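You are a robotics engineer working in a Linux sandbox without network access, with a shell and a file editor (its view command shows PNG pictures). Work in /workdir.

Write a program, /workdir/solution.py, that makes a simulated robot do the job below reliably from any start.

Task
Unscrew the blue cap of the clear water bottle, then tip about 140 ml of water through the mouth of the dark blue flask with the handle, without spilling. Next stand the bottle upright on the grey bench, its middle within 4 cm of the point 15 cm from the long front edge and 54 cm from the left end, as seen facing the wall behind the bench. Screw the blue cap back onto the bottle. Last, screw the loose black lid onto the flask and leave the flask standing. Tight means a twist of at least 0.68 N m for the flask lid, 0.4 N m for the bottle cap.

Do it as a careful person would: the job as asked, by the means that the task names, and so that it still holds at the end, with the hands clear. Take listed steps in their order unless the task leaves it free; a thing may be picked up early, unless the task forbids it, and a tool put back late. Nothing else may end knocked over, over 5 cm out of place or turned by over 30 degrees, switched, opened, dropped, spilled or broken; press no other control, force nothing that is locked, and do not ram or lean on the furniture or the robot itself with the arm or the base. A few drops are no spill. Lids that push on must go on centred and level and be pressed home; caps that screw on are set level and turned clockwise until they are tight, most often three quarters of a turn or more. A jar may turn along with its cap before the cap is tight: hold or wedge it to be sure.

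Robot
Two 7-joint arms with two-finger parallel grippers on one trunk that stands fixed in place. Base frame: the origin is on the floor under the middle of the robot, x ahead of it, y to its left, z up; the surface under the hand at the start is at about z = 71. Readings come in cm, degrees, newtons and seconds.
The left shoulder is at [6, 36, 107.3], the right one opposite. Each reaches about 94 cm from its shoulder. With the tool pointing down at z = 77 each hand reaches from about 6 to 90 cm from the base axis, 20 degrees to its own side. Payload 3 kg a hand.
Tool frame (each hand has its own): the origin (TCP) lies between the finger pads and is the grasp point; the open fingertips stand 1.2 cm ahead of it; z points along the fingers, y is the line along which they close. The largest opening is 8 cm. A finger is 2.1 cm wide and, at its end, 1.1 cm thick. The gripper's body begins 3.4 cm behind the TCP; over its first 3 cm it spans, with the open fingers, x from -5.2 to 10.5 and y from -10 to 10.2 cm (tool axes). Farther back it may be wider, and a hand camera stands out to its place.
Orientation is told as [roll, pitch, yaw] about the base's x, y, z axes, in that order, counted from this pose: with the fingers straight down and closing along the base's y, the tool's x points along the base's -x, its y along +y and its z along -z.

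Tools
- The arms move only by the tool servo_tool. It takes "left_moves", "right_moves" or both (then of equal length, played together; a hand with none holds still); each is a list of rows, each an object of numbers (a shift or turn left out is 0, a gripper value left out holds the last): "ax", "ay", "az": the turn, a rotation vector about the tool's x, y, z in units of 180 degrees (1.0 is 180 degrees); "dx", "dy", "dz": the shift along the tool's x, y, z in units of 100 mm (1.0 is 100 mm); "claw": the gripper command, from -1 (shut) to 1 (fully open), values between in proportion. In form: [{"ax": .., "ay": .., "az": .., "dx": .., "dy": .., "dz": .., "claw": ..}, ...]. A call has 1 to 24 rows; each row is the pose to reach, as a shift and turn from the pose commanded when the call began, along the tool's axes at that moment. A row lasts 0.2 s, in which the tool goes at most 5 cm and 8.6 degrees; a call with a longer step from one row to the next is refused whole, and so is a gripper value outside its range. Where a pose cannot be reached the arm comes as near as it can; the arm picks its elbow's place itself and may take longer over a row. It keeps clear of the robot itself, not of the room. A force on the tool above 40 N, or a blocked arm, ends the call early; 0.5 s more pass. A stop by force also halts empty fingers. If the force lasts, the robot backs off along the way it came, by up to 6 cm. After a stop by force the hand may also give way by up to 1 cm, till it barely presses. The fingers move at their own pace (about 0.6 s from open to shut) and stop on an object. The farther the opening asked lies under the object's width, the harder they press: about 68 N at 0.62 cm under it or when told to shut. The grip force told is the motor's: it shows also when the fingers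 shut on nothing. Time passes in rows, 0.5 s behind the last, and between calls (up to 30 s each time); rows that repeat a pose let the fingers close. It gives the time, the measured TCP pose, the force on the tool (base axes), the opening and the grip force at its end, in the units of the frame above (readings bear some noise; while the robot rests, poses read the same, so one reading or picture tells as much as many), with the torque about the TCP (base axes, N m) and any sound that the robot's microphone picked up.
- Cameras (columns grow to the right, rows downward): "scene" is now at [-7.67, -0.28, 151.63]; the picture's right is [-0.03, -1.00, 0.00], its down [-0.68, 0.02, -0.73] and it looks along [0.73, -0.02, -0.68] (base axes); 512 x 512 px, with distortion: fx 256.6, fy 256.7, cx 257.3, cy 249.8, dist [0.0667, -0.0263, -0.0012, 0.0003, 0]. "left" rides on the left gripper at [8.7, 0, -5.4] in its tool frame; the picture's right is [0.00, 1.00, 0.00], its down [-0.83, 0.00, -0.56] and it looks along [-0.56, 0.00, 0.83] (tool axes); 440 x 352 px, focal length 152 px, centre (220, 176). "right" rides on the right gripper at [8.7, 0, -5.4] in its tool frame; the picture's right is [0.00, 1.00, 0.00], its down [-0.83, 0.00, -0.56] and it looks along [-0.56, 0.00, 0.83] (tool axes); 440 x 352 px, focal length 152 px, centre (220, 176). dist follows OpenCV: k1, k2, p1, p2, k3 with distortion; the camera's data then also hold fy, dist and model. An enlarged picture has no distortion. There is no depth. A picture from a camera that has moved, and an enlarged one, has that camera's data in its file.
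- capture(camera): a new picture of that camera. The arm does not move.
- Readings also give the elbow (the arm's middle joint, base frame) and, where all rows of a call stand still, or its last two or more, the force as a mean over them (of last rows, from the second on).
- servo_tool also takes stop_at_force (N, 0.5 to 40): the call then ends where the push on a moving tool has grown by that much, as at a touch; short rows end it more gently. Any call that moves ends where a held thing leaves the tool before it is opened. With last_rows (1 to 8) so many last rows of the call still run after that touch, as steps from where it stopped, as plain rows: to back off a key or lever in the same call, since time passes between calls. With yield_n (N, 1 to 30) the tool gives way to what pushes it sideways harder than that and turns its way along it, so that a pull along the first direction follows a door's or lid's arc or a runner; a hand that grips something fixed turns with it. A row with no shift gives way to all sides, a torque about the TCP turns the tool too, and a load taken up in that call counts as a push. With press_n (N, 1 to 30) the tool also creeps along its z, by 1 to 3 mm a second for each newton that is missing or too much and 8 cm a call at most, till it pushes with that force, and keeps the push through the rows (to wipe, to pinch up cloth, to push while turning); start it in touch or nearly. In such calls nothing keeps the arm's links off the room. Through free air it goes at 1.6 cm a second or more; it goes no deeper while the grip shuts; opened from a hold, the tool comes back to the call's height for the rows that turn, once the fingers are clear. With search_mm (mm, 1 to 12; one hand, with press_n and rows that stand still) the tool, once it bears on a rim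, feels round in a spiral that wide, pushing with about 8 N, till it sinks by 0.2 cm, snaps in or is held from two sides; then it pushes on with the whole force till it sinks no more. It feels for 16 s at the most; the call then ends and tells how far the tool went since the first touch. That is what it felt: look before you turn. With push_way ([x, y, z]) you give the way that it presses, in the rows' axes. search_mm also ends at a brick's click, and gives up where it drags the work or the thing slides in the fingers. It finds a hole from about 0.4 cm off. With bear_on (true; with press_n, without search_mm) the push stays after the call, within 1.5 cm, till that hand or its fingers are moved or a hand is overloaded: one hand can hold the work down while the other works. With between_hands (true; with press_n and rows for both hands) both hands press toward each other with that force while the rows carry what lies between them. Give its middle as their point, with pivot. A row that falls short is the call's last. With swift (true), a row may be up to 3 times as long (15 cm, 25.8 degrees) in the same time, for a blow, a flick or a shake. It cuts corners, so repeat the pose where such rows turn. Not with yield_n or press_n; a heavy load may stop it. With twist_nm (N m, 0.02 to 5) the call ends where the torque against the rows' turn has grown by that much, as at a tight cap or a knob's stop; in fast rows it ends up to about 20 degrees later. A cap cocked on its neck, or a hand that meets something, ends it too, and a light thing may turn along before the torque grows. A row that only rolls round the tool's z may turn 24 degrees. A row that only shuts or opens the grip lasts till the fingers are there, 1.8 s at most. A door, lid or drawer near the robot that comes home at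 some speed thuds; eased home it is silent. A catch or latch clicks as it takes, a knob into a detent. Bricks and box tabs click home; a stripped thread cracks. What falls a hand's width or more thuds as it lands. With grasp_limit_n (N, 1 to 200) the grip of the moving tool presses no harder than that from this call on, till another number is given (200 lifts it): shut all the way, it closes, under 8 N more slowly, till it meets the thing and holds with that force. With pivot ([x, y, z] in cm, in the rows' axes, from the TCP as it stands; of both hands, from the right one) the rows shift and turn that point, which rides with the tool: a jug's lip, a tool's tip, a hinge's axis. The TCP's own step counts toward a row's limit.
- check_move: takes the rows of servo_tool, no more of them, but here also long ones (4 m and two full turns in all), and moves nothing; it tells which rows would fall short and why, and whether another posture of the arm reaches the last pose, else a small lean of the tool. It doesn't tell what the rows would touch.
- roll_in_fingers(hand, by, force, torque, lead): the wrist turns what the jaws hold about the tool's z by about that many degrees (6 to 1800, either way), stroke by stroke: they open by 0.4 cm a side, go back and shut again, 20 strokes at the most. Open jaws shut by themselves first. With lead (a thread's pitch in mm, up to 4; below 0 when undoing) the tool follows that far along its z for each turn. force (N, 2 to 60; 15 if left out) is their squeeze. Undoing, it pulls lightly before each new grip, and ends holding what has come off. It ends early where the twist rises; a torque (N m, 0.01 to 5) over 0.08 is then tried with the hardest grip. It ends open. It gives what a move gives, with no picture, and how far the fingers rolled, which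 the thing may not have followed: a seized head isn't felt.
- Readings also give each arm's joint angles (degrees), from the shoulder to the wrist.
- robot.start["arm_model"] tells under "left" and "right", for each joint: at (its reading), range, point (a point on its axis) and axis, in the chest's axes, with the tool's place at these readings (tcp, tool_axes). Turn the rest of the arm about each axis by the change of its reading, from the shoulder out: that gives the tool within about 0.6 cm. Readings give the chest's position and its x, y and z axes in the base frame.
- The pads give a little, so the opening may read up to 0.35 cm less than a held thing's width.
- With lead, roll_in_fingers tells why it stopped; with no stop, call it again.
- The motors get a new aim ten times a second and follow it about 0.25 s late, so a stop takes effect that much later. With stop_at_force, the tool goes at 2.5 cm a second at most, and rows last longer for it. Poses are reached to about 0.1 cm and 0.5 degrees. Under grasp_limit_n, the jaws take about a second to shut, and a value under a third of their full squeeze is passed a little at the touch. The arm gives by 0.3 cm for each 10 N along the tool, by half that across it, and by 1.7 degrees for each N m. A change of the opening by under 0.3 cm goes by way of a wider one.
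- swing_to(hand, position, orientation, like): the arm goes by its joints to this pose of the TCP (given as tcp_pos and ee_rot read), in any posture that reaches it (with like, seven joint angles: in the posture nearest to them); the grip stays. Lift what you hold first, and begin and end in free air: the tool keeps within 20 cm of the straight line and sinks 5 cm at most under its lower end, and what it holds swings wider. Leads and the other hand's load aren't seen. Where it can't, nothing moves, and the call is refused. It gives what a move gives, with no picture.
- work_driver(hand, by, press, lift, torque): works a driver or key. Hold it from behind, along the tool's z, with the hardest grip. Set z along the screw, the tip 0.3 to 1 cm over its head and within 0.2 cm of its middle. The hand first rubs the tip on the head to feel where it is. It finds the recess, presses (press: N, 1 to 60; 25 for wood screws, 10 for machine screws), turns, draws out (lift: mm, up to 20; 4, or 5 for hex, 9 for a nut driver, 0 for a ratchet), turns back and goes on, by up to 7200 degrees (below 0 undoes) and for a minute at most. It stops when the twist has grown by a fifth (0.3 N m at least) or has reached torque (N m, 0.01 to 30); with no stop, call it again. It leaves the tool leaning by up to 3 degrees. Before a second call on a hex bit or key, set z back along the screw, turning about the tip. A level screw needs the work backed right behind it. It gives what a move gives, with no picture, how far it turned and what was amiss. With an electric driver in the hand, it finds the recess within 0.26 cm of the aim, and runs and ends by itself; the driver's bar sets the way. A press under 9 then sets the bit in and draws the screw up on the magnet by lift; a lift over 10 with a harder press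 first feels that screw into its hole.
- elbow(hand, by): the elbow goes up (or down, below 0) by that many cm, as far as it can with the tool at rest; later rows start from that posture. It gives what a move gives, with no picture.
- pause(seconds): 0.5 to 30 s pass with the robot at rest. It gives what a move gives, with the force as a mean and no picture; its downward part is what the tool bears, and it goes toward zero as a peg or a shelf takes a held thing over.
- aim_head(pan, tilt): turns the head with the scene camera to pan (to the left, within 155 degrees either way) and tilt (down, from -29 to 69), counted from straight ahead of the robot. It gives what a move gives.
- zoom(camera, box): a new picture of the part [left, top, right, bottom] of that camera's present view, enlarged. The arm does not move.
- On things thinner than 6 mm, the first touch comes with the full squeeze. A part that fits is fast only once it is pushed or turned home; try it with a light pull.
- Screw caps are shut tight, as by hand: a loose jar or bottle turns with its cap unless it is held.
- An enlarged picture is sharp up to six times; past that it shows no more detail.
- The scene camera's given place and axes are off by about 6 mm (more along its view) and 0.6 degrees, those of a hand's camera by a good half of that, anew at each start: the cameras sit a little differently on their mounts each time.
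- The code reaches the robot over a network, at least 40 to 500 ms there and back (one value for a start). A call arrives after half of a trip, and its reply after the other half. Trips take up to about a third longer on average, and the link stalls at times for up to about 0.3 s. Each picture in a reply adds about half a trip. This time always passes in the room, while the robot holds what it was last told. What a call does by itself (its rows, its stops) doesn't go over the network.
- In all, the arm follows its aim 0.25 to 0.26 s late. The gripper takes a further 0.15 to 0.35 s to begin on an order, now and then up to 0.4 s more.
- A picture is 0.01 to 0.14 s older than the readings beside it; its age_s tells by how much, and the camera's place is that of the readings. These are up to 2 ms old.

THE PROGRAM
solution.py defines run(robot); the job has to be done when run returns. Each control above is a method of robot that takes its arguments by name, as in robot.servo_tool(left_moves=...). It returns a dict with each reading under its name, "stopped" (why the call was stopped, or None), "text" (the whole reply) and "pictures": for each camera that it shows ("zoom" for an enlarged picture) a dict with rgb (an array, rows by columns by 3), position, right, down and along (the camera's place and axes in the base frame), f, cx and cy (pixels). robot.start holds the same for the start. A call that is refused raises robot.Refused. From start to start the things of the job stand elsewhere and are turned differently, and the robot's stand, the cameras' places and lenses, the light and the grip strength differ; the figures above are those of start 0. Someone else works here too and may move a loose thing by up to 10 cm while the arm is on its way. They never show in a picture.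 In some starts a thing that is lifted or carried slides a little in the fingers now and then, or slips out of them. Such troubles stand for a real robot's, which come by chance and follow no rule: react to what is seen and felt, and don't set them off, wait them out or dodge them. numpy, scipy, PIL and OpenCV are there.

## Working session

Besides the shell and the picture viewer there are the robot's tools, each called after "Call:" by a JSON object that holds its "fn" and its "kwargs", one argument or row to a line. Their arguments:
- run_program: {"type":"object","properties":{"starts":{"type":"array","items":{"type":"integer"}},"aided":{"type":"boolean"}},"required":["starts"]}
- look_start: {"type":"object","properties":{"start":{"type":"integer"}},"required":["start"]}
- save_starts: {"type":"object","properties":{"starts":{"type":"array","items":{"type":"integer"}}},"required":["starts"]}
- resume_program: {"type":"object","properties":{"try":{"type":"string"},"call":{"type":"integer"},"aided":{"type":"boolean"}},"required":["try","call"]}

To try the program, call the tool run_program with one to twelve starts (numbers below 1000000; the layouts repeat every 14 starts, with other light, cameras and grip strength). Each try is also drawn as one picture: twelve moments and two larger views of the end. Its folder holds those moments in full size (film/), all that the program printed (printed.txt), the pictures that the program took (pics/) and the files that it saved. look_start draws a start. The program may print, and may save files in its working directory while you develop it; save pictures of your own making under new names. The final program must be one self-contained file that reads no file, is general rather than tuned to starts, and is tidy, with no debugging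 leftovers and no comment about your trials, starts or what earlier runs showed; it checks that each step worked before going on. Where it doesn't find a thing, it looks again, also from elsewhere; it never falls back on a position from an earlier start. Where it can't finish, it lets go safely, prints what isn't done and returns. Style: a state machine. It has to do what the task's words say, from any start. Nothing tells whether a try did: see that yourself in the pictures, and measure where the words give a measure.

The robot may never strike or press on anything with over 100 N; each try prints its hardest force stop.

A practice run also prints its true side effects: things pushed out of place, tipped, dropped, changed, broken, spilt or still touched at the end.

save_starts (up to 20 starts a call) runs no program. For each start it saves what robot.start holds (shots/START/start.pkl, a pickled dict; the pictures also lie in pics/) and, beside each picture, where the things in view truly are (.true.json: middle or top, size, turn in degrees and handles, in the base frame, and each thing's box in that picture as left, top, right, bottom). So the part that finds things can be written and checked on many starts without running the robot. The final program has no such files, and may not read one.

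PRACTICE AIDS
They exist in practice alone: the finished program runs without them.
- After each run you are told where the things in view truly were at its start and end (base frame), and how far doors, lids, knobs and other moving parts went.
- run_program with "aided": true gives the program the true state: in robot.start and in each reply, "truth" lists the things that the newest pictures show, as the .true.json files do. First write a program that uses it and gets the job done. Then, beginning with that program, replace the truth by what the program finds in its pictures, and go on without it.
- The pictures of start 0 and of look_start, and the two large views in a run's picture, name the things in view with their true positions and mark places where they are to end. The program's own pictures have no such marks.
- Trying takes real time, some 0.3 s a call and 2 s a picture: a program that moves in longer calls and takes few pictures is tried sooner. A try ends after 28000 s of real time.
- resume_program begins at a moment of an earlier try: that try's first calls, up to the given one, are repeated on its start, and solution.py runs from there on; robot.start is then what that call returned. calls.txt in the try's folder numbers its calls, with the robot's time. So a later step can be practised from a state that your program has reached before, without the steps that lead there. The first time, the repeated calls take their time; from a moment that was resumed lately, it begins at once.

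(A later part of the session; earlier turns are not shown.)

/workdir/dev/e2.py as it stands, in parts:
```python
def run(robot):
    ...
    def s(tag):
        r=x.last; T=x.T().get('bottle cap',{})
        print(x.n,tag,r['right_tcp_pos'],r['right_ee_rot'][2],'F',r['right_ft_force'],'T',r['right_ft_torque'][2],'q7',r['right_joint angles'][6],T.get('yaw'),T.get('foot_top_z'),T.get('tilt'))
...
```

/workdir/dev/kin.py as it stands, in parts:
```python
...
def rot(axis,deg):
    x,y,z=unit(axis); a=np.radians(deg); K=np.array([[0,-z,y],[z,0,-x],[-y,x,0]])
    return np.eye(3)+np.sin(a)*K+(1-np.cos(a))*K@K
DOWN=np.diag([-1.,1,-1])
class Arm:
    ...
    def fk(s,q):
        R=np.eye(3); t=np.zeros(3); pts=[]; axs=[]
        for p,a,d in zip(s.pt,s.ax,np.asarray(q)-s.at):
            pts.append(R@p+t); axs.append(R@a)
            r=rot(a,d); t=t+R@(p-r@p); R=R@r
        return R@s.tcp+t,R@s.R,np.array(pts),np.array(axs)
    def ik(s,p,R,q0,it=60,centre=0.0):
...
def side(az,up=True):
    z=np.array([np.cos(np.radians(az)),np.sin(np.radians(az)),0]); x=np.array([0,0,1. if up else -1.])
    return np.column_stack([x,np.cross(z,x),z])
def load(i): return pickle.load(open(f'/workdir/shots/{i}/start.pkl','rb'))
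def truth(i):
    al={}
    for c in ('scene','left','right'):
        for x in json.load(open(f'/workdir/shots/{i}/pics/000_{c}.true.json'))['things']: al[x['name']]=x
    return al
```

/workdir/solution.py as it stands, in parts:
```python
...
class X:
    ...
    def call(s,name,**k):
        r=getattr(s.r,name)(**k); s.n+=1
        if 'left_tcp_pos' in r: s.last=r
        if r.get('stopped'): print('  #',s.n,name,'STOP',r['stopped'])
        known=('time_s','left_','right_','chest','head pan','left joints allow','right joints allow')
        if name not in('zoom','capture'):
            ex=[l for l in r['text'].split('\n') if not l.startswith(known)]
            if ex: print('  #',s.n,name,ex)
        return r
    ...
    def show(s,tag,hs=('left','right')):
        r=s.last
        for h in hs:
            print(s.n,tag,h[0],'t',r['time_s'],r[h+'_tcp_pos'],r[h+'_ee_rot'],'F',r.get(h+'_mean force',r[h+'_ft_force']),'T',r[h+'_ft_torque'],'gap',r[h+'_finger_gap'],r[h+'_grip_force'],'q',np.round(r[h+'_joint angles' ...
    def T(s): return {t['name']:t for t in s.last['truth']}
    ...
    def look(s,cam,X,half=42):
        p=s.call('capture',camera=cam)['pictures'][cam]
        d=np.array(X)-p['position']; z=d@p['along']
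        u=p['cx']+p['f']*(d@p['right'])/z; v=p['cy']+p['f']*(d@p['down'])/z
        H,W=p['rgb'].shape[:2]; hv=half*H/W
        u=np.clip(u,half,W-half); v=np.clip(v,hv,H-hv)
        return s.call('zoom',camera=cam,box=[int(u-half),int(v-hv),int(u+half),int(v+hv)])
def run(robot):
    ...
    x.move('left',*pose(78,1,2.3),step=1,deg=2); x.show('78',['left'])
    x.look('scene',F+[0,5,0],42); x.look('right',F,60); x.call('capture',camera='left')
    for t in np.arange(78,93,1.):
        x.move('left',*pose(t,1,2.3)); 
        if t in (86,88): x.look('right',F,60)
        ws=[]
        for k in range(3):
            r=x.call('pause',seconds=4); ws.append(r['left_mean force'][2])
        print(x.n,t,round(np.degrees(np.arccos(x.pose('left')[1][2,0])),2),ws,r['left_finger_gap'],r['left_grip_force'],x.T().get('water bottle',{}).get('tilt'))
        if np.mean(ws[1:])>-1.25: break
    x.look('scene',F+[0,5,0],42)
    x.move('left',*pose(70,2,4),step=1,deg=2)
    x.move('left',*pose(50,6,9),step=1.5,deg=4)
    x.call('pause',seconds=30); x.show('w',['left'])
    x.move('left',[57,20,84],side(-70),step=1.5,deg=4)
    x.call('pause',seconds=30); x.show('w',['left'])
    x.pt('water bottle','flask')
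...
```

View /tmp/t.png

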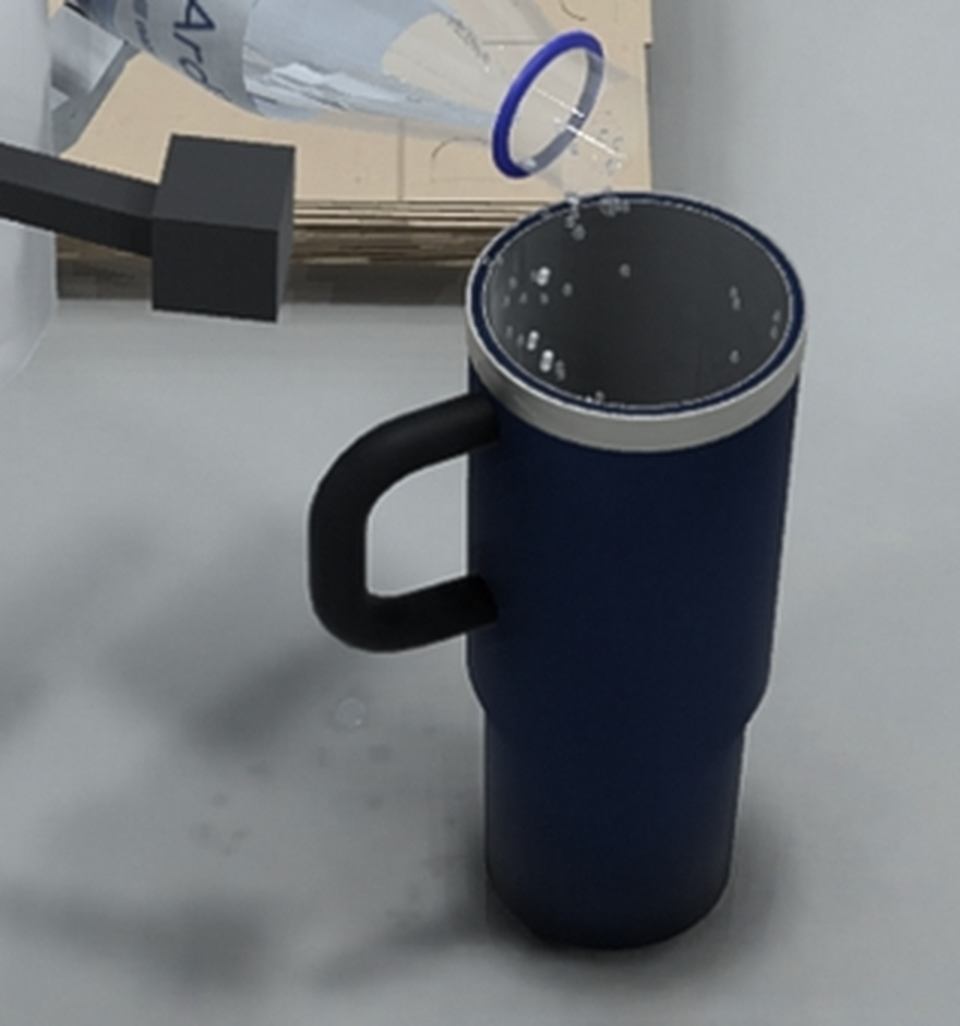

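```bash
cd /workdir; ls -l --time-style=full-iso runs/007_start6/pics/*.png runs/005_start6/pics/*.png runs/004_start6/pics/*.png | awk '{print $6,substr($7,1,8),$9}' | sed 's/runs.//'; grep -nE "zoom|capture" runs/007_start6/calls.txt | tr '\n' ';'
```

```text
1970-01-01 00:00:00 004_start6/pics/000_left.png
1970-01-01 00:00:00 004_start6/pics/000_right.png
1970-01-01 00:00:00 004_start6/pics/000_scene.png
1970-01-01 00:00:00 004_start6/pics/013_left.png
1970-01-01 00:00:00 004_start6/pics/014_scene.png
1970-01-01 00:00:00 004_start6/pics/017_left.png
1970-01-01 00:00:00 004_start6/pics/018_scene.png
1970-01-01 00:00:00 004_start6/pics/019_zoom.png
1970-01-01 00:00:00 004_start6/pics/021_right.png
1970-01-01 00:00:00 004_start6/pics/022_right.png
1970-01-01 00:00:00 004_start6/pics/023_zoom.png
1970-01-01 00:00:00 004_start6/pics/026_right.png
1970-01-01 00:00:00 004_start6/pics/027_scene.png
1970-01-01 00:00:00 004_start6/pics/028_zoom.png
1970-01-01 00:00:00 004_start6/pics/040_scene.png
1970-01-01 00:00:00 004_start6/pics/041_zoom.png
1970-01-01 00:00:00 005_start6/pics/043_zoom.png
1970-01-01 00:00:00 005_start6/pics/045_scene.png
1970-01-01 00:00:00 005_start6/pics/073_scene.png
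1970-01-01 00:00:00 005_start6/pics/074_zoom.png
1970-01-01 00:00:00 005_start6/pics/075_right.png
1970-01-01 00:00:00 005_start6/pics/076_zoom.png
1970-01-01 00:00:00 005_start6/pics/078_scene.png
1970-01-01 00:00:00 005_start6/pics/079_zoom.png
1970-01-01 00:00:00 005_start6/pics/080_right.png
1970-01-01 00:00:00 005_start6/pics/081_zoom.png
1970-01-01 00:00:00 007_start6/pics/105_scene.png
1970-01-01 00:00:00 007_start6/pics/106_zoom.png
1970-01-01 00:00:00 007_start6/pics/107_right.png
1970-01-01 00:00:00 007_start6/pics/108_zoom.png
1970-01-01 00:00:00 007_start6/pics/109_left.png
1970-01-01 00:00:00 007_start6/pics/151_right.png
1970-01-01 00:00:00 007_start6/pics/152_zoom.png
1970-01-01 00:00:00 007_start6/pics/162_right.png
1970-01-01 00:00:00 007_start6/pics/163_zoom.png
1970-01-01 00:00:00 007_start6/pics/187_scene.png
1970-01-01 00:00:00 007_start6/pics/188_zoom.png
1970-01-01 00:00:00 007_start6/pics/196_scene.png
1970-01-01 00:00:00 007_start6/pics/197_zoom.png
8:8 35.3 s capture;9:9 35.5 s capture;12:12 40.1 s capture;13:13 40.4 s capture;14:14 40.6 s zoom;16:16 44.7 s capture;17:17 44.9 s capture;18:18 45.2 s zoom;20:20 46.8 s capture;21:21 47.0 s capture;22:22 47.3 s zoom;32:32 61.0 s capture;33:33 61.2 s zoom;35:35 62.6 s capture;57:57 100.8 s capture;58:58 101.1 s zoom;59:59 101.3 s capture;60:60 101.6 s zoom;62:62 102.9 s capture;63:63 103.1 s zoom;64:64 103.4 s capture;65:65 103.6 s zoom;79:79 193.1 s capture;80:80 193.4 s zoom;81:81 193.6 s capture;82:82 193.9 s zoom;83:83 194.1 s capture;117:117 314.0 s capture;118:118 314.2 s zoom;127:127 344.2 s capture;128:128 344.4 s zoom;148:148 418.0 s capture;149:149 418.2 s zoom;155:155 488.4 s capture;156:156 488.7 s zoom;
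```

```bash
cd /workdir/dev; cat > k2.py <<'E'
from kin import *
np.set_printoptions(precision=0,suppress=True,linewidth=150)
st=load(0); L=Arm(st,'left'); Rr=Arm(st,'right')
UP=np.array([0,0,1.])
def hd(az): return np.array([np.cos(np.radians(az)),np.sin(np.radians(az)),0])
def top(yaw,lean=0): return rot(UP,yaw)@rot([0,1,0],-lean)@DOWN
S=np.array([6,-36,107.3])
def span(p,R):
    d=p-20.7*R[:,2]-S; a=d@R[:,2]; return np.hypot(a,np.linalg.norm(d-a*R[:,2])-8.8)
for P in ([62,15],[62,20],[62,25],[68.3,20.7],[75.5,19],[77,20]):
    p=np.array(P+[94.2]); az=np.degrees(np.arctan2(*(p-S)[1::-1]))
    out=[]
    for lean in (0,10,20,30,40,50):
        ok=[y for y in range(0,181,5) if span(p,top(az+y,lean))<70.5]
        out.append((lean,max(ok) if ok else None))
    print(P,round(np.linalg.norm((p-S)[:2]),1),out)
p=np.array([75.5,19,94.2]); q=Rr.at
for y in (0,20,40,20,0,-20,-40):
    q,e,a=Rr.ik(p,top(38+y,40),q,centre=0.3); pts=Rr.fk(q)[2]; print(y,q,round(e,2),round(a,2),pts[3],pts[4],round(span(p,top(38+y,40)),1))
print('hold')
for F in ([44,5],[49,0],[54,-5],[69,0]):
  for az in (-55,-65,-75):
    R=rot(np.cross(UP,hd(az)),4)@side(az)
    q,e,a=L.ik(np.array(F+[76.]),R,[-24,47,23,122,99,71,11],centre=0.3); pts=L.fk(q)[2]
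    R2=rot(hd(az),94)@side(az); p2=np.array(F+[90.])-13*hd(az-90)
    q2,e2,a2=L.ik(p2,R2,q,centre=0.3)
    print(F,az,q,round(e,2),pts[3],pts[4],'pour',q2,round(e2,2))
E
python3 k2.py
```

```text
[62, 15] 75.7 [(0, 180), (10, 140), (20, 110), (30, 100), (40, 95), (50, 95)]
[62, 20] 79.2 [(0, None), (10, 80), (20, 85), (30, 85), (40, 85), (50, 80)]
[62, 25] 82.8 [(0, None), (10, None), (20, 55), (30, 65), (40, 65), (50, 70)]
[68.3, 20.7] 84.2 [(0, None), (10, None), (20, 35), (30, 55), (40, 60), (50, 65)]
[75.5, 19] 88.6 [(0, None), (10, None), (20, None), (30, None), (40, 35), (50, 40)]
[77, 20] 90.4 [(0, None), (10, None), (20, None), (30, None), (40, 5), (50, 30)]
0 [ 32.  59.   9.  61. -16.  20.   9.] 0.0 0.0 [ 32. -18. 116.] [ 61.   6. 104.] 68.6
20 [ 24.  62.  24.  58.  -6.  25. -25.] 0.0 0.0 [ 34. -20. 115.] [ 62.   5. 105.] 69.2
40 [ 24.  68.  26.  45.   9.  42. -55.] 0.0 0.0 [ 34. -20. 112.] [ 65.   4. 107.] 71.0
20 [ 30.  60.  12.  58.  12.  26. -34.] 0.0 0.0 [ 32. -19. 116.] [ 61.   6. 105.] 69.2
0 [42. 59. -6. 61.  9. 20. -4.] 0.0 0.0 [ 30. -16. 117.] [ 59.   7. 104.] 68.6
-20 [ 53.  62. -23.  58.   3.  25.  28.] 0.0 0.0 [ 28. -13. 115.] [ 58.   9. 105.] 69.2
-40 [ 55.  70. -31.  44.  -2.  43.  54.] 0.0 0.0 [ 28. -12. 112.] [ 58.  13. 107.] 71.1
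hold
[44, 5] -55 [-35.  65.  44. 140. 129.  61. -35.] 0.0 [ 35.  49. 115.] [37. 24. 85.] pour [ -52.   43.   59.  141.  123.   53. -104.] 0.0
[44, 5] -65 [-31.  60.  41. 138. 119.  58. -24.] 0.0 [ 35.  47. 118.] [39. 25. 85.] pour [-43.  41.  53. 136. 112.  55. -92.] 0.0
[44, 5] -75 [-26.  56.  37. 135. 108.  58. -13.] 0.0 [ 35.  44. 120.] [41. 25. 86.] pour [-35.  40.  47. 130. 101.  58. -82.] 0.0
[49, 0] -55 [-27.  67.  46. 130. 134.  57. -33.] 0.0 [ 37.  45. 114.] [41. 19. 85.] pour [ -41.   49.   57.  129.  127.   48. -104.] 0.0
[49, 0] -65 [-23.  63.  43. 127. 123.  54. -21.] 0.0 [ 37.  43. 116.] [43. 20. 86.] pour [-34.  47.  52. 124. 114.  49. -91.] 0.0
[49, 0] -75 [-19.  59.  39. 125. 111.  54.  -9.] 0.0 [ 36.  41. 118.] [45. 20. 86.] pour [-27.  47.  47. 118. 101.  52. -79.] 0.0
[54, -5] -55 [-19.  70.  47. 117. 137.  52. -30.] 0.0 [ 38.  40. 113.] [46. 14. 85.] pour [ -31.   54.   55.  116.  129.   43. -104.] 0.0
[54, -5] -65 [-16.  66.  44. 115. 125.  50. -17.] 0.0 [ 38.  39. 115.] [48. 14. 86.] pour [-25.  53.  51. 110. 114.  44. -88.] 0.0
[54, -5] -75 [-12.  63.  40. 113. 112.  50.  -4.] 0.0 [ 37.  37. 116.] [49. 15. 86.] pour [-17.  53.  44. 104. 100.  48. -75.] 0.0
[69, 0] -55 [-14.  70.  42.  95. 123.  43.  -7.] 0.0 [ 38.  39. 112.] [58. 17. 86.] pour [-21.  61.  46.  88. 108.  39. -78.] 0.0
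[69, 0] -65 [-10.  68.  36.  93. 109.  47.   8.] 0.0 [ 38.  37. 113.] [59. 18. 86.] pour [-13.  61.  37.  81.  96.  47. -63.] 0.0
[69, 0] -75 [-6. 67. 29. 89. 98. 54. 20.] 0.0 [ 38.  35. 113.] [61. 19. 86.] pour [ -5.  65.  28.  70.  88.  57. -51.] 0.0
```

```bash
cd /workdir/dev; cat > core0.py <<'E'
import time
import numpy as np
import cv2
from scipy.optimize import least_squares
from scipy.spatial.transform import Rotation

UP = np.array([0.0, 0.0, 1.0])
DOWN = np.diag([-1.0, 1.0, -1.0])
SHOULDER = np.array([6.0, -36.0, 107.3])
np.set_printoptions(precision=2, suppress=True, linewidth=170)

def unit(v):
    v = np.asarray(v, float)
    return v / np.linalg.norm(v)
def rot(axis, degrees):
    return Rotation.from_rotvec(unit(axis) * np.radians(degrees)).as_matrix()
def heading(degrees):
    return np.array([np.cos(np.radians(degrees)), np.sin(np.radians(degrees)), 0.0])
def bearing(v):
    return float(np.degrees(np.arctan2(v[1], v[0])))
def wrap(degrees, middle=0.0):
    return (degrees - middle + 180.0) % 360.0 - 180.0 + middle
def from_above(yaw, lean=0.0):
    return rot(UP, yaw) @ rot([0, 1, 0], -lean) @ DOWN
def from_side(yaw, dip=0.0):
    z = heading(yaw)
    y = np.cross(z, UP)
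    return rot(y, -dip) @ np.column_stack([UP, y, z])
def yaw_of(R):
    return bearing(R[:, 1]) - 90.0
def stretch(p, R):
    d = p - 20.7 * R[:, 2] - SHOULDER
    along = d @ R[:, 2]
    return np.hypot(along, np.linalg.norm(d - along * R[:, 2]) - 8.8)
def swivel(p, R):
    return wrap(yaw_of(R) - bearing(p - SHOULDER), 45.0)
def reachable(p, R):
    return stretch(p, R) < 70.3 and -97 <= swivel(p, R) <= 187
def balls(gap):
    b = [(0, s * (gap / 2 + 0.5), 0.2, 1.1) for s in (-1, 1)] + [(0, s * (gap / 2 + 1.3), -2.3, 1.3) for s in (-1, 1)]
    b += [(0, y, z, 3.0) for y in (-7.4, -3.7, 0, 3.7, 7.4) for z in (-6.2, -8.5)]
    b += [(8.9, 0, -6.0, 2.0), (5.5, 0, -8.0, 1.3), (0, 0, -14, 6.0), (0, 0, -20, 6.0)]
    return np.array(b)
def clearance(p, R, gap, posts):
    b = balls(gap); c = p + b[:, :3] @ R.T
    worst = 99.0
    for top, radius in posts:
        out = np.maximum(np.linalg.norm(c[:, :2] - top[:2], axis=1) - radius, 0)
        worst = min(worst, (np.hypot(out, np.maximum(c[:, 2] - top[2], 0)) - b[:, 3]).min())
    return worst

class Rig:
    def __init__(self, robot):
        self.robot, self.now, self.n, self.t0 = robot, robot.start, 0, time.time()
        self.left, self.right = Hand(self, 'left'), Hand(self, 'right')
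        self.T = {t['name']: t for t in robot.start.get('truth', [])}
    def call(self, name, **k):
        r = getattr(self.robot, name)(**k); self.n += 1
        if 'left_tcp_pos' in r: self.now = r
        self.T.update({t['name']: t for t in r.get('truth', [])})
        if r.get('stopped'): print('  #', self.n, name, 'STOP', r['stopped'])
        known = ('time_s', 'left_', 'right_', 'chest', 'head pan', 'left joints allow', 'right joints allow')
        if name not in ('zoom', 'capture'):
            ex = [l for l in r['text'].split('\n') if not l.startswith(known)]
            if ex: print('  #', self.n, name, ex)
        return r
    def show(self, tag, h, *things):
        r = self.now; s = h.side
        print(self.n, tag, s[0], 't', r['time_s'], 'real', int(time.time() - self.t0), r[s + '_tcp_pos'], 'yaw %.0f' % yaw_of(h.pose()[1]), 'F', r.get(s + '_mean force', r[s + '_ft_force']), 'T', r[s + '_ft_torque'], 'gap', r[s + '_finger_gap'], r[s + '_grip_force'], np.round(r[s + '_joint angles']).astype(int),
              *[(self.T[n]['centre'], self.T[n]['foot_top_z'], self.T[n]['yaw'], self.T[n]['tilt']) for n in things if n in self.T])
    def shot(self, cam, X, radius, tag=''):
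        if cam == 'scene': p = self.scene; W, H = 512, 512
        else:
            P, R = getattr(self, cam).pose(); W, H = 440, 352
            p = dict(position=P + R @ [8.7, 0, -5.4], right=R[:, 1], down=R @ [-.827, 0, -.562], along=R @ [-.562, 0, .827], f=152.1, cx=220, cy=176)
        d = np.array(X) - p['position']; z = d @ p['along']
        u = p['cx'] + p['f'] * (d @ p['right']) / z; v = p['cy'] + p['f'] * (d @ p['down']) / z
        hv = min(max(p['f'] * radius * np.linalg.norm(d) / z ** 2, H / 12), H / 2); hu = hv * W / H
        u = np.clip(u, hu, W - hu); v = np.clip(v, hv, H - hv)
        r = self.call('zoom', camera=cam, box=[int(u - hu), int(v - hv), int(u + hu), int(v + hv)])
        self.keep(tag, cam, r['pictures']['zoom'])
    def full(self, cam, tag=''):
        p = self.call('capture', camera=cam)['pictures'][cam]
        if cam == 'scene': self.scene = p
        self.keep(tag, cam, p)
    def keep(self, tag, cam, pic):
        import pickle
        with open('shot_%03d_%s.pkl' % (self.n, tag), 'wb') as f:
            pickle.dump(dict(tag=tag, cam=cam, pic=pic, truth=dict(self.T), now={k: v for k, v in self.now.items() if k not in ('pictures', 'truth', 'scene', 'left', 'right', 'zoom')}), f)

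class Hand:
    def __init__(self, rig, side):
        self.rig, self.side = rig, side
    def read(self, name):
        return self.rig.now[self.side + '_' + name]
    def pose(self):
        turn = Rotation.from_euler('xyz', self.read('ee_rot'), degrees=True).as_matrix()
        return np.array(self.read('tcp_pos')), turn @ DOWN
    def play(self, poses, gap=None, **options):
        for first in range(0, len(poses), 24):
            p0, R0 = self.pose()
            rows = []
            for p, R in poses[first:first + 24]:
                values = np.r_[R0.T @ (p - p0) / 10, Rotation.from_matrix(R0.T @ R).as_rotvec() / np.pi]
                rows.append(dict(zip(('dx', 'dy', 'dz', 'ax', 'ay', 'az'), map(float, values))))
                if gap is not None:
                    rows[-1]['claw'] = gap / 4 - 1
            reply = self.rig.call('servo_tool', **{self.side + '_moves': rows}, **options)
            if reply['stopped']:
                break
        return reply
    def move(self, p=None, R=None, step=4.0, deg=7.5, **options):
        p0, R0 = self.pose()
        p, R = p0 if p is None else np.asarray(p, float), R0 if R is None else R
        spin = 0.0
        if self.side == 'right':
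            spin = swivel(p, R) - swivel(p0, R0) + wrap(bearing(p - SHOULDER) - bearing(p0 - SHOULDER))
        rest = Rotation.from_matrix(rot(UP, -spin) @ R @ R0.T).as_rotvec()
        n = int(max(np.linalg.norm(p - p0) / step, np.hypot(spin, np.degrees(np.linalg.norm(rest))) / deg)) + 1
        return self.play([(p0 + (p - p0) * s, rot(UP, spin * s) @ Rotation.from_rotvec(rest * s).as_matrix() @ R0)
                          for s in np.arange(1, n + 1) / n], **options)
    def shift(self, by, **options):
        return self.move(self.pose()[0] + by, **options)
    def turn(self, centre, degrees, rise=0.0, deg=7.5, **options):
        p0, R0 = self.pose()
        n = int(abs(degrees) / deg) + 1
        turns = [(rot(UP, degrees * s), rise * s) for s in np.arange(1, n + 1) / n]
        return self.play([(centre + T @ (p0 - centre) + h * UP, T @ R0) for T, h in turns], **options)
    def grip(self, gap, **options):
        return self.play([self.pose()], gap=gap, **options)
E
cat > e4.py <<'E'
import traceback
def flask_axis(T):
    t=T['flask']; c=np.array(t['centre'])-2.1*heading(t['yaw']); c[2]=88; return c,t['yaw']
def pull_in(p,R):
    p=np.array(p,float)
    while stretch(p,R)>70: p-=0.5*heading(bearing(p-SHOULDER))
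    return p
def stroke_plan(p):
    az=bearing(p-SHOULDER)
    if stretch(p,from_above(az))<70: return 0,az-90,az+180
    best=None
    for lean in (20,30,40,48):
        ok=[y for y in range(0,81,5) if stretch(p,from_above(az+y,lean))<70.5]
        if ok: best=(lean,az-max(ok),az+max(ok))
        if ok and max(ok)>=55: break
    return best
def screw(g,name,lean,lo,hi,open_gap,pitch,target):
    R=g.right; c=R.pose()[0]
    total=0
    for k in range(8):
        yaw=wrap(yaw_of(R.pose()[1]),(lo+hi)/2)
        c=R.pose()[0]
        way=[float(v) for v in R.pose()[1].T@-UP]
        r=R.turn(c,lo-yaw,press_n=6,push_way=way,twist_nm=0.2,deg=12 if lean==0 else 7.5)
        total+=yaw-wrap(yaw_of(R.pose()[1]),(lo+hi)/2)
        g.show('cw %.0f'%total,R,name)
        if r['stopped'] or total>800: break
        R.grip(open_gap); g.show('open',R,name)
        R.turn(R.pose()[0],hi-lo,deg=20 if lean==0 else 7.5); R.grip(0); g.show('shut',R,name)
    for k in range(14):
        if abs(R.read('ft_torque')[2])>target: break
        R.turn(R.pose()[0],-3); g.show('tight',R,name)
    g.show('holder',g.left)
    R.grip(open_gap); g.show('open',R,name)
def run(robot):
    g=Rig(robot); L,R=g.left,g.right
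    g.call('aim_head',pan=2,tilt=45); g.full('scene','scene0')
    front=np.array(g.T['bench front']['top'])
    F,fy=flask_axis(g.T); C=np.array(g.T['bottle cap']['centre']); lid=front+[-1,-21.9,1.8]
    g.shot('scene',(F+C+lid)/3,28,'things'); g.shot('scene',front+[-8,62,0],22,'corner'); g.full('left','left0')
    L.move(C*[1,1,0]-14*heading(-70)+[0,6,110],from_side(-70)); g.show('park',L)
    az=bearing(F-SHOULDER)
    for k,(dy,h,lean,off) in enumerate([(0,22,0,-8),(0,11,20,-6),(-85,11,0,-3),(90,11,0,-3),(180,11,0,-3),(180,24,0,-8),(90,24,0,-10)]):
        Q=from_above(az+dy,lean); p=pull_in(F+h*UP+off*heading(az),Q)
        R.move(p,Q,deg=7.5); g.shot('right',F,5.5,'calib')
        if k==0: g.full('right','right0'); g.shot('right',F-4*UP,11,'handle')
        g.show('view',R,'flask')
    azl=bearing(lid-SHOULDER); R.move(pull_in(lid+[0,0,26],from_above(azl)),from_above(azl)); g.shot('right',lid,6,'lidfar')
    g.full('scene','scene1'); F,fy=flask_axis(g.T); C=np.array(g.T['bottle cap']['centre'])
    W=front+[-6,-4,17]; best=None
    for lean in (0,15,25,35):
        for y in range(-90,190,10):
            for hy in range(-110,1,10):
                Q=from_above(az+y,lean); p=F-(1.0 if lean==0 else 0.7)*UP
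                sep=abs(wrap(2*(yaw_of(Q)+90-fy))/2)
                if sep<35 or not reachable(p,Q): continue
                d=wrap(hy-fy); Q2=rot(UP,d)@Q; p2=p+W-F
                if not reachable(p2,Q2) or (lean and abs(swivel(p2,Q2))>100) or (lean and abs(y)>80): continue
                cl=min(clearance(p,Q,8,[(C+0.7*UP,3.3)]),clearance(p2,Q2,8,[(C+0.7*UP,3.3)]))
                sc=min(cl,3)*10-lean*0.5-abs(d)*0.05-abs(y)*0.01+min(sep,60)*0.1
                if best is None or sc>best[0]: best=(sc,lean,y,hy,d,cl,p,Q,p2,Q2)
    print('flask plan',best and best[:6])
    if best:
        p,Q,p2,Q2=best[6:]
        R.move(p+10*UP-0*Q[:,2],Q); R.move(p+3*UP); g.shot('right',F,5.5,'flasknear'); R.move(p,Q,step=1.5); R.grip(0,grasp_limit_n=40); g.show('flask grip',R,'flask')
        R.shift(0.7*UP); g.shot('right',F,5.5,'flaskheld'); g.call('pause',seconds=2); g.show('lifted',R,'flask')
        R.move(p2+0.7*UP,Q2,step=2); g.show('carried',R,'flask'); R.shift(-1.2*UP,stop_at_force=5); g.show('down',R,'flask'); R.grip(8)
        R.shift(12*UP); g.shot('right',W,5.5,'flaskput'); g.show('flask put',R,'flask')
    try:
        g.full('scene','scene2'); C=np.array(g.T['bottle cap']['centre']); B=C*[1,1,0]+81*UP; z=heading(-70)
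        L.move(B-12*z,from_side(-70)); g.full('left','bottlepre'); L.move(B-0.3*z,step=2); L.grip(0,grasp_limit_n=45); g.show('bottle',L,'water bottle')
        G=front+[2,16,10]; 
        if np.linalg.norm((G-SHOULDER)[:2])>86: G-=1.8*heading(bearing(G-SHOULDER))
        L.shift(UP); g.call('pause',seconds=6); g.show('weigh',L,'water bottle'); L.move(G-0.3*z+UP,step=2); L.shift(-1.5*UP,stop_at_force=5); g.show('put',L,'water bottle')
        g.full('scene','scene3'); C=np.array(g.T['bottle cap']['centre']); p=C+0.6*UP
        lean,lo,hi=stroke_plan(p); print('stroke',lean,lo,hi)
        Q=from_above(lo,lean); R.move(pull_in(p+8*UP,Q),Q,gap=5); g.shot('right',C,3.5,'capfar'); R.move(p+2.5*UP); g.shot('right',C,3.2,'capnear'); R.move(p); R.grip(0,grasp_limit_n=200); g.show('cap',R,'bottle cap')
        g.shot('right',C,3.2,'capgrip')
        total=0
        while True:
            R.shift(0.1*UP); a=min(hi-lo,330-total); R.turn(R.pose()[0],a,rise=0.3*a/360,deg=12 if lean==0 else 7.5); total+=a; g.show('ccw %.0f'%total,R,'bottle cap')
            if total>=329: break
            R.grip(4.4); R.turn(R.pose()[0],lo-hi,deg=20 if lean==0 else 7.5); R.shift(-0.1*UP); R.grip(0)
        R.shift(2*UP,stop_at_force=6); g.show('off',R,'bottle cap')
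        Q=from_above(hi,lean); R.move(pull_in(p+7*UP,Q),Q); g.shot('right',C-UP,3.5,'ringfar'); g.shot('right',R.pose()[0],3,'capheld'); g.shot('scene',C,8,'ringscene')
        P,Q1=R.pose(); off=np.array(g.T['bottle cap']['centre'])-P; N=np.array(g.T['water bottle']['centre']); N[2]=93.6
        R.move(N-off+2*UP,Q); g.shot('right',C+0.5*UP,4,'both'); g.show('over',R,'bottle cap','water bottle')
        R.shift(-2.5*UP,stop_at_force=4,step=0.3); g.show('touch',R,'bottle cap'); g.shot('right',C+0.5*UP,4,'capset')
        screw(g,'bottle cap',lean,lo,hi,4.4,0.3,0.62)
        R.grip(6); R.move(pull_in(R.pose()[0]+8*UP,R.pose()[1])); g.shot('right',C,3.5,'capdone')
        L.grip(8); L.shift(-10*z)
    except Exception: traceback.print_exc()
    try:
        Q=from_above(azl); R.move(lid+[0,0,28],Q,gap=8); g.full('scene','scene4'); F,fy=flask_axis(g.T)
        if 'flask lid' in g.T: lid=np.array(g.T['flask lid']['centre'])
        z=heading(-65); H=F*[1,1,0]+76.2*UP
        L.shift(22*UP); L.move(H-11*z+27*UP,from_side(-65,4)); L.move(H-11*z+3*UP,step=3); g.show('pre',L); g.full('left','flaskpre')
        L.move(H-11*z,stop_at_force=10); L.move(H-0.3*z,step=2); L.grip(0,grasp_limit_n=200); g.show('hold',L,'flask'); g.shot('scene',H,20,'hold')
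        best=max(range(-90,185,10),key=lambda y:min(clearance(lid,from_above(azl+y),8,[(F,7.4)]),5)-abs(wrap(2*(azl+y+90))/2)*0.02-abs(y)*0.001)
        Q=from_above(azl+best); p=lid*[1,1,0]+72.9*UP
        R.move(p+22*UP,Q); R.move(p+9*UP); g.shot('right',lid,6,'lidmid'); R.move(p+4*UP); g.shot('right',lid,6,'lidnear'); R.move(p,Q,stop_at_force=8); R.grip(0,grasp_limit_n=40); g.show('lid',R,'flask lid')
        R.shift(22*UP); g.shot('right',R.pose()[0],5.5,'lidheld'); 
        lean,lo,hi=stroke_plan(F+2*UP); Q=from_above(hi)
        R.move(F+9*UP,Q); g.full('right','lidover'); g.shot('right',F,5.5,'rimheld'); g.shot('right',R.pose()[0],5.5,'lidheld'); g.show('over',R,'flask lid','flask')
        F,fy=flask_axis(g.T); off=np.array(g.T['flask lid']['centre'])-R.pose()[0]; off[2]=0
        R.move(F-off+3*UP,Q); g.shot('right',F+UP,6,'lidboth'); R.shift(-3*UP,stop_at_force=4,step=0.3); g.show('touch',R,'flask lid'); g.shot('scene',F,9,'lidset')
        R.grip(0,grasp_limit_n=200)
        screw(g,'flask lid',0,lo,hi,8,0.4,1.0)
        R.shift(12*UP); g.shot('right',F+UP,6,'liddone'); L.grip(8); L.shift(-10*z); g.shot('scene',F,9,'liddone')
    except Exception: traceback.print_exc()
E
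cat core0.py e4.py > ../solution.py
cat > mock0.py <<'E'
import sys,os,numpy as np,runpy,kin
from scipy.spatial.transform import Rotation as Rot
class Mock:
    class Refused(Exception): pass
    def __init__(s,i):
        s.start=kin.load(i); T=kin.truth(i); f=np.array(T['bench front']['top'])
        T.setdefault('flask lid',dict(name='flask lid',centre=list(f+[-1,-21.9,1.8]),yaw=-90,tilt=0,foot_top_z=[71,74.7]))
        s.T=T; s.start['truth']=list(T.values()); s.t=0; s.arm={h:kin.Arm(s.start,h) for h in('left','right')}
        s.q={h:s.arm[h].at.copy() for h in s.arm}; s.gap={h:8. for h in s.arm}; s.held={h:None for h in s.arm}
    def reply(s,**k):
        r=dict(stopped=None,text='time_s',time_s=round(s.t,1),truth=list(s.T.values()),pictures={})
        for h in s.arm:
            p,R,_,_=s.arm[h].fk(s.q[h]); r[h+'_tcp_pos']=list(map(float,np.round(p,2))); r[h+'_ee_rot']=Rot.from_matrix(R@kin.DOWN).as_euler('xyz',degrees=True).round(1)
            r[h+'_ft_force']=[0,0,0]; r[h+'_ft_torque']=[0,0,0]; r[h+'_finger_gap']=s.gap[h]; r[h+'_grip_force']=0; r[h+'_joint angles']=s.q[h]
        r.update(k); return r
    def aim_head(s,**k): return s.reply()
    def pause(s,seconds): s.t+=seconds; return s.reply()
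    def capture(s,camera): s.t+=.25; return s.reply(pictures={camera:dict(s.start['pictures'][camera],rgb=None)})
    def zoom(s,camera,box): s.t+=.25; return s.reply(pictures={'zoom':None})
    def servo_tool(s,left_moves=None,right_moves=None,**k):
        h='left' if left_moves else 'right'; rows=left_moves or right_moves; assert 1<=len(rows)<=24
        p0,R0,_,_=s.arm[h].fk(s.q[h]); pp,Rp=p0,R0
        for r in rows:
            p=p0+R0@[r.get(a,0)*10 for a in('dx','dy','dz')]; R=R0@Rot.from_rotvec([r.get(a,0)*np.pi for a in('ax','ay','az')]).as_matrix()
            w=np.degrees(Rot.from_matrix(Rp.T@R).as_rotvec())
            if np.linalg.norm(p-pp)>5 or np.linalg.norm(w)>(24 if np.hypot(*w[:2])<0.5 else 8.6): raise s.Refused('long row %s %s'%(p-pp,w))
            s.q[h],e,a=s.arm[h].ik(p,R,s.q[h],it=14,centre=0.1); pp,Rp=p,R
            if e>0.3 or a>1: print('   MOCK short',h,p.round(1),round(e,1),round(a,1),s.q[h].round())
        for n,t in s.T.items():
            if s.held[h]==n or (s.held[h]=='water bottle' and n=='bottle cap'):
                t['centre']=list(map(float,np.round(p+R@R0.T@(np.array(t['centre'])-p0),1))); t['yaw']+=round(np.degrees(Rot.from_matrix(R@R0.T).as_rotvec()[2]))
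        if 'claw' in rows[-1]:
            s.gap[h]=(rows[-1]['claw']+1)*4; s.held[h]=None
            if s.gap[h]<1:
                c=[n for n in('bottle cap','flask lid','flask','water bottle') if np.linalg.norm((np.array(s.T[n]['centre'])-p)*[1,1,1 if n!='flask' else 0])<3]
                s.held[h]=c[0] if c else None
        s.t+=0.2*len(rows)+0.7
        return s.reply(stopped='twist' if 'twist_nm' in k and np.random.rand()<0.4 else None)
os.chdir('/tmp'); runpy.run_path('/workdir/solution.py')['run'](Mock(int(sys.argv[1])))
E
for s in 5 4 0; do python3 mock0.py $s > /tmp/m$s.txt 2>&1; grep -E "MOCK|plan|stroke|Error|Refused|Trace" /tmp/m$s.txt | head -12; tail -1 /tmp/m$s.txt | cut -c1-100; done
```

```text
flask plan (28.05, 15, 20, -110, -5.0, np.float64(8.655430781006515))
stroke 48 -1.7338669109948626 78.26613308900514
   MOCK short right [75.5 18.8 93.2] 0.6 0.3 [ 57.  81. -46.  28.   0.  56.  72.]
   MOCK short right [75.1 18.5 93. ] 0.6 0.3 [ 56.  82. -46.  26.  -0.  60.  74.]
   MOCK short right [74.6 18.1 92.9] 0.7 0.4 [ 57.  81. -46.  28.  -0.  61.  77.]
   MOCK short right [74.1 17.7 92.7] 0.7 0.3 [ 57.  81. -46.  26.  -0.  64.  79.]
   MOCK short right [73.6 17.3 92.7] 0.8 0.4 [ 58.  81. -46.  28.  -0.  66.  81.]
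   MOCK short right [73.  16.8 92.4] 0.7 0.4 [ 58.  81. -46.  26.  -0.  69.  83.]
   MOCK short right [72.5 16.4 92.3] 0.8 0.4 [ 59.  80. -46.  27.  -0.  71.  85.]
   MOCK short right [71.9 15.9 92.1] 1.0 0.5 [ 54.  85. -45.  17.   0.  78.  87.]
   MOCK short right [71.1 15.2 91.9] 1.1 0.5 [ 53.  86. -45.  12.   0.  83.  89.]
175 open r t 232.0 real 4 [69.06, -0.04, 88.0] yaw -102 F [0, 0, 0] T [0, 0, 0] gap 8.0 0 [ 68  62 -
flask plan (29.9, 0, -60, -110, 110.0, np.float64(7.629199463631341))
stroke 0 -37.019886254831476 232.98011374516852
146 open r t 196.1 real 3 [44.04, 4.95, 88.0] yaw -85 F [0, 0, 0] T [0, 0, 0] gap 8.0 0 [110  41 -66
flask plan (35.35, 0, 0, 0, -13.0, np.float64(12.702508233572253))
stroke 0 -47.675426656029146 222.32457334397085
154 open r t 214.5 real 3 [54.01, -5.0, 88.0] yaw -99 F [0, 0, 0] T [0, 0, 0] gap 8.0 0 [ 95  43 -65
```

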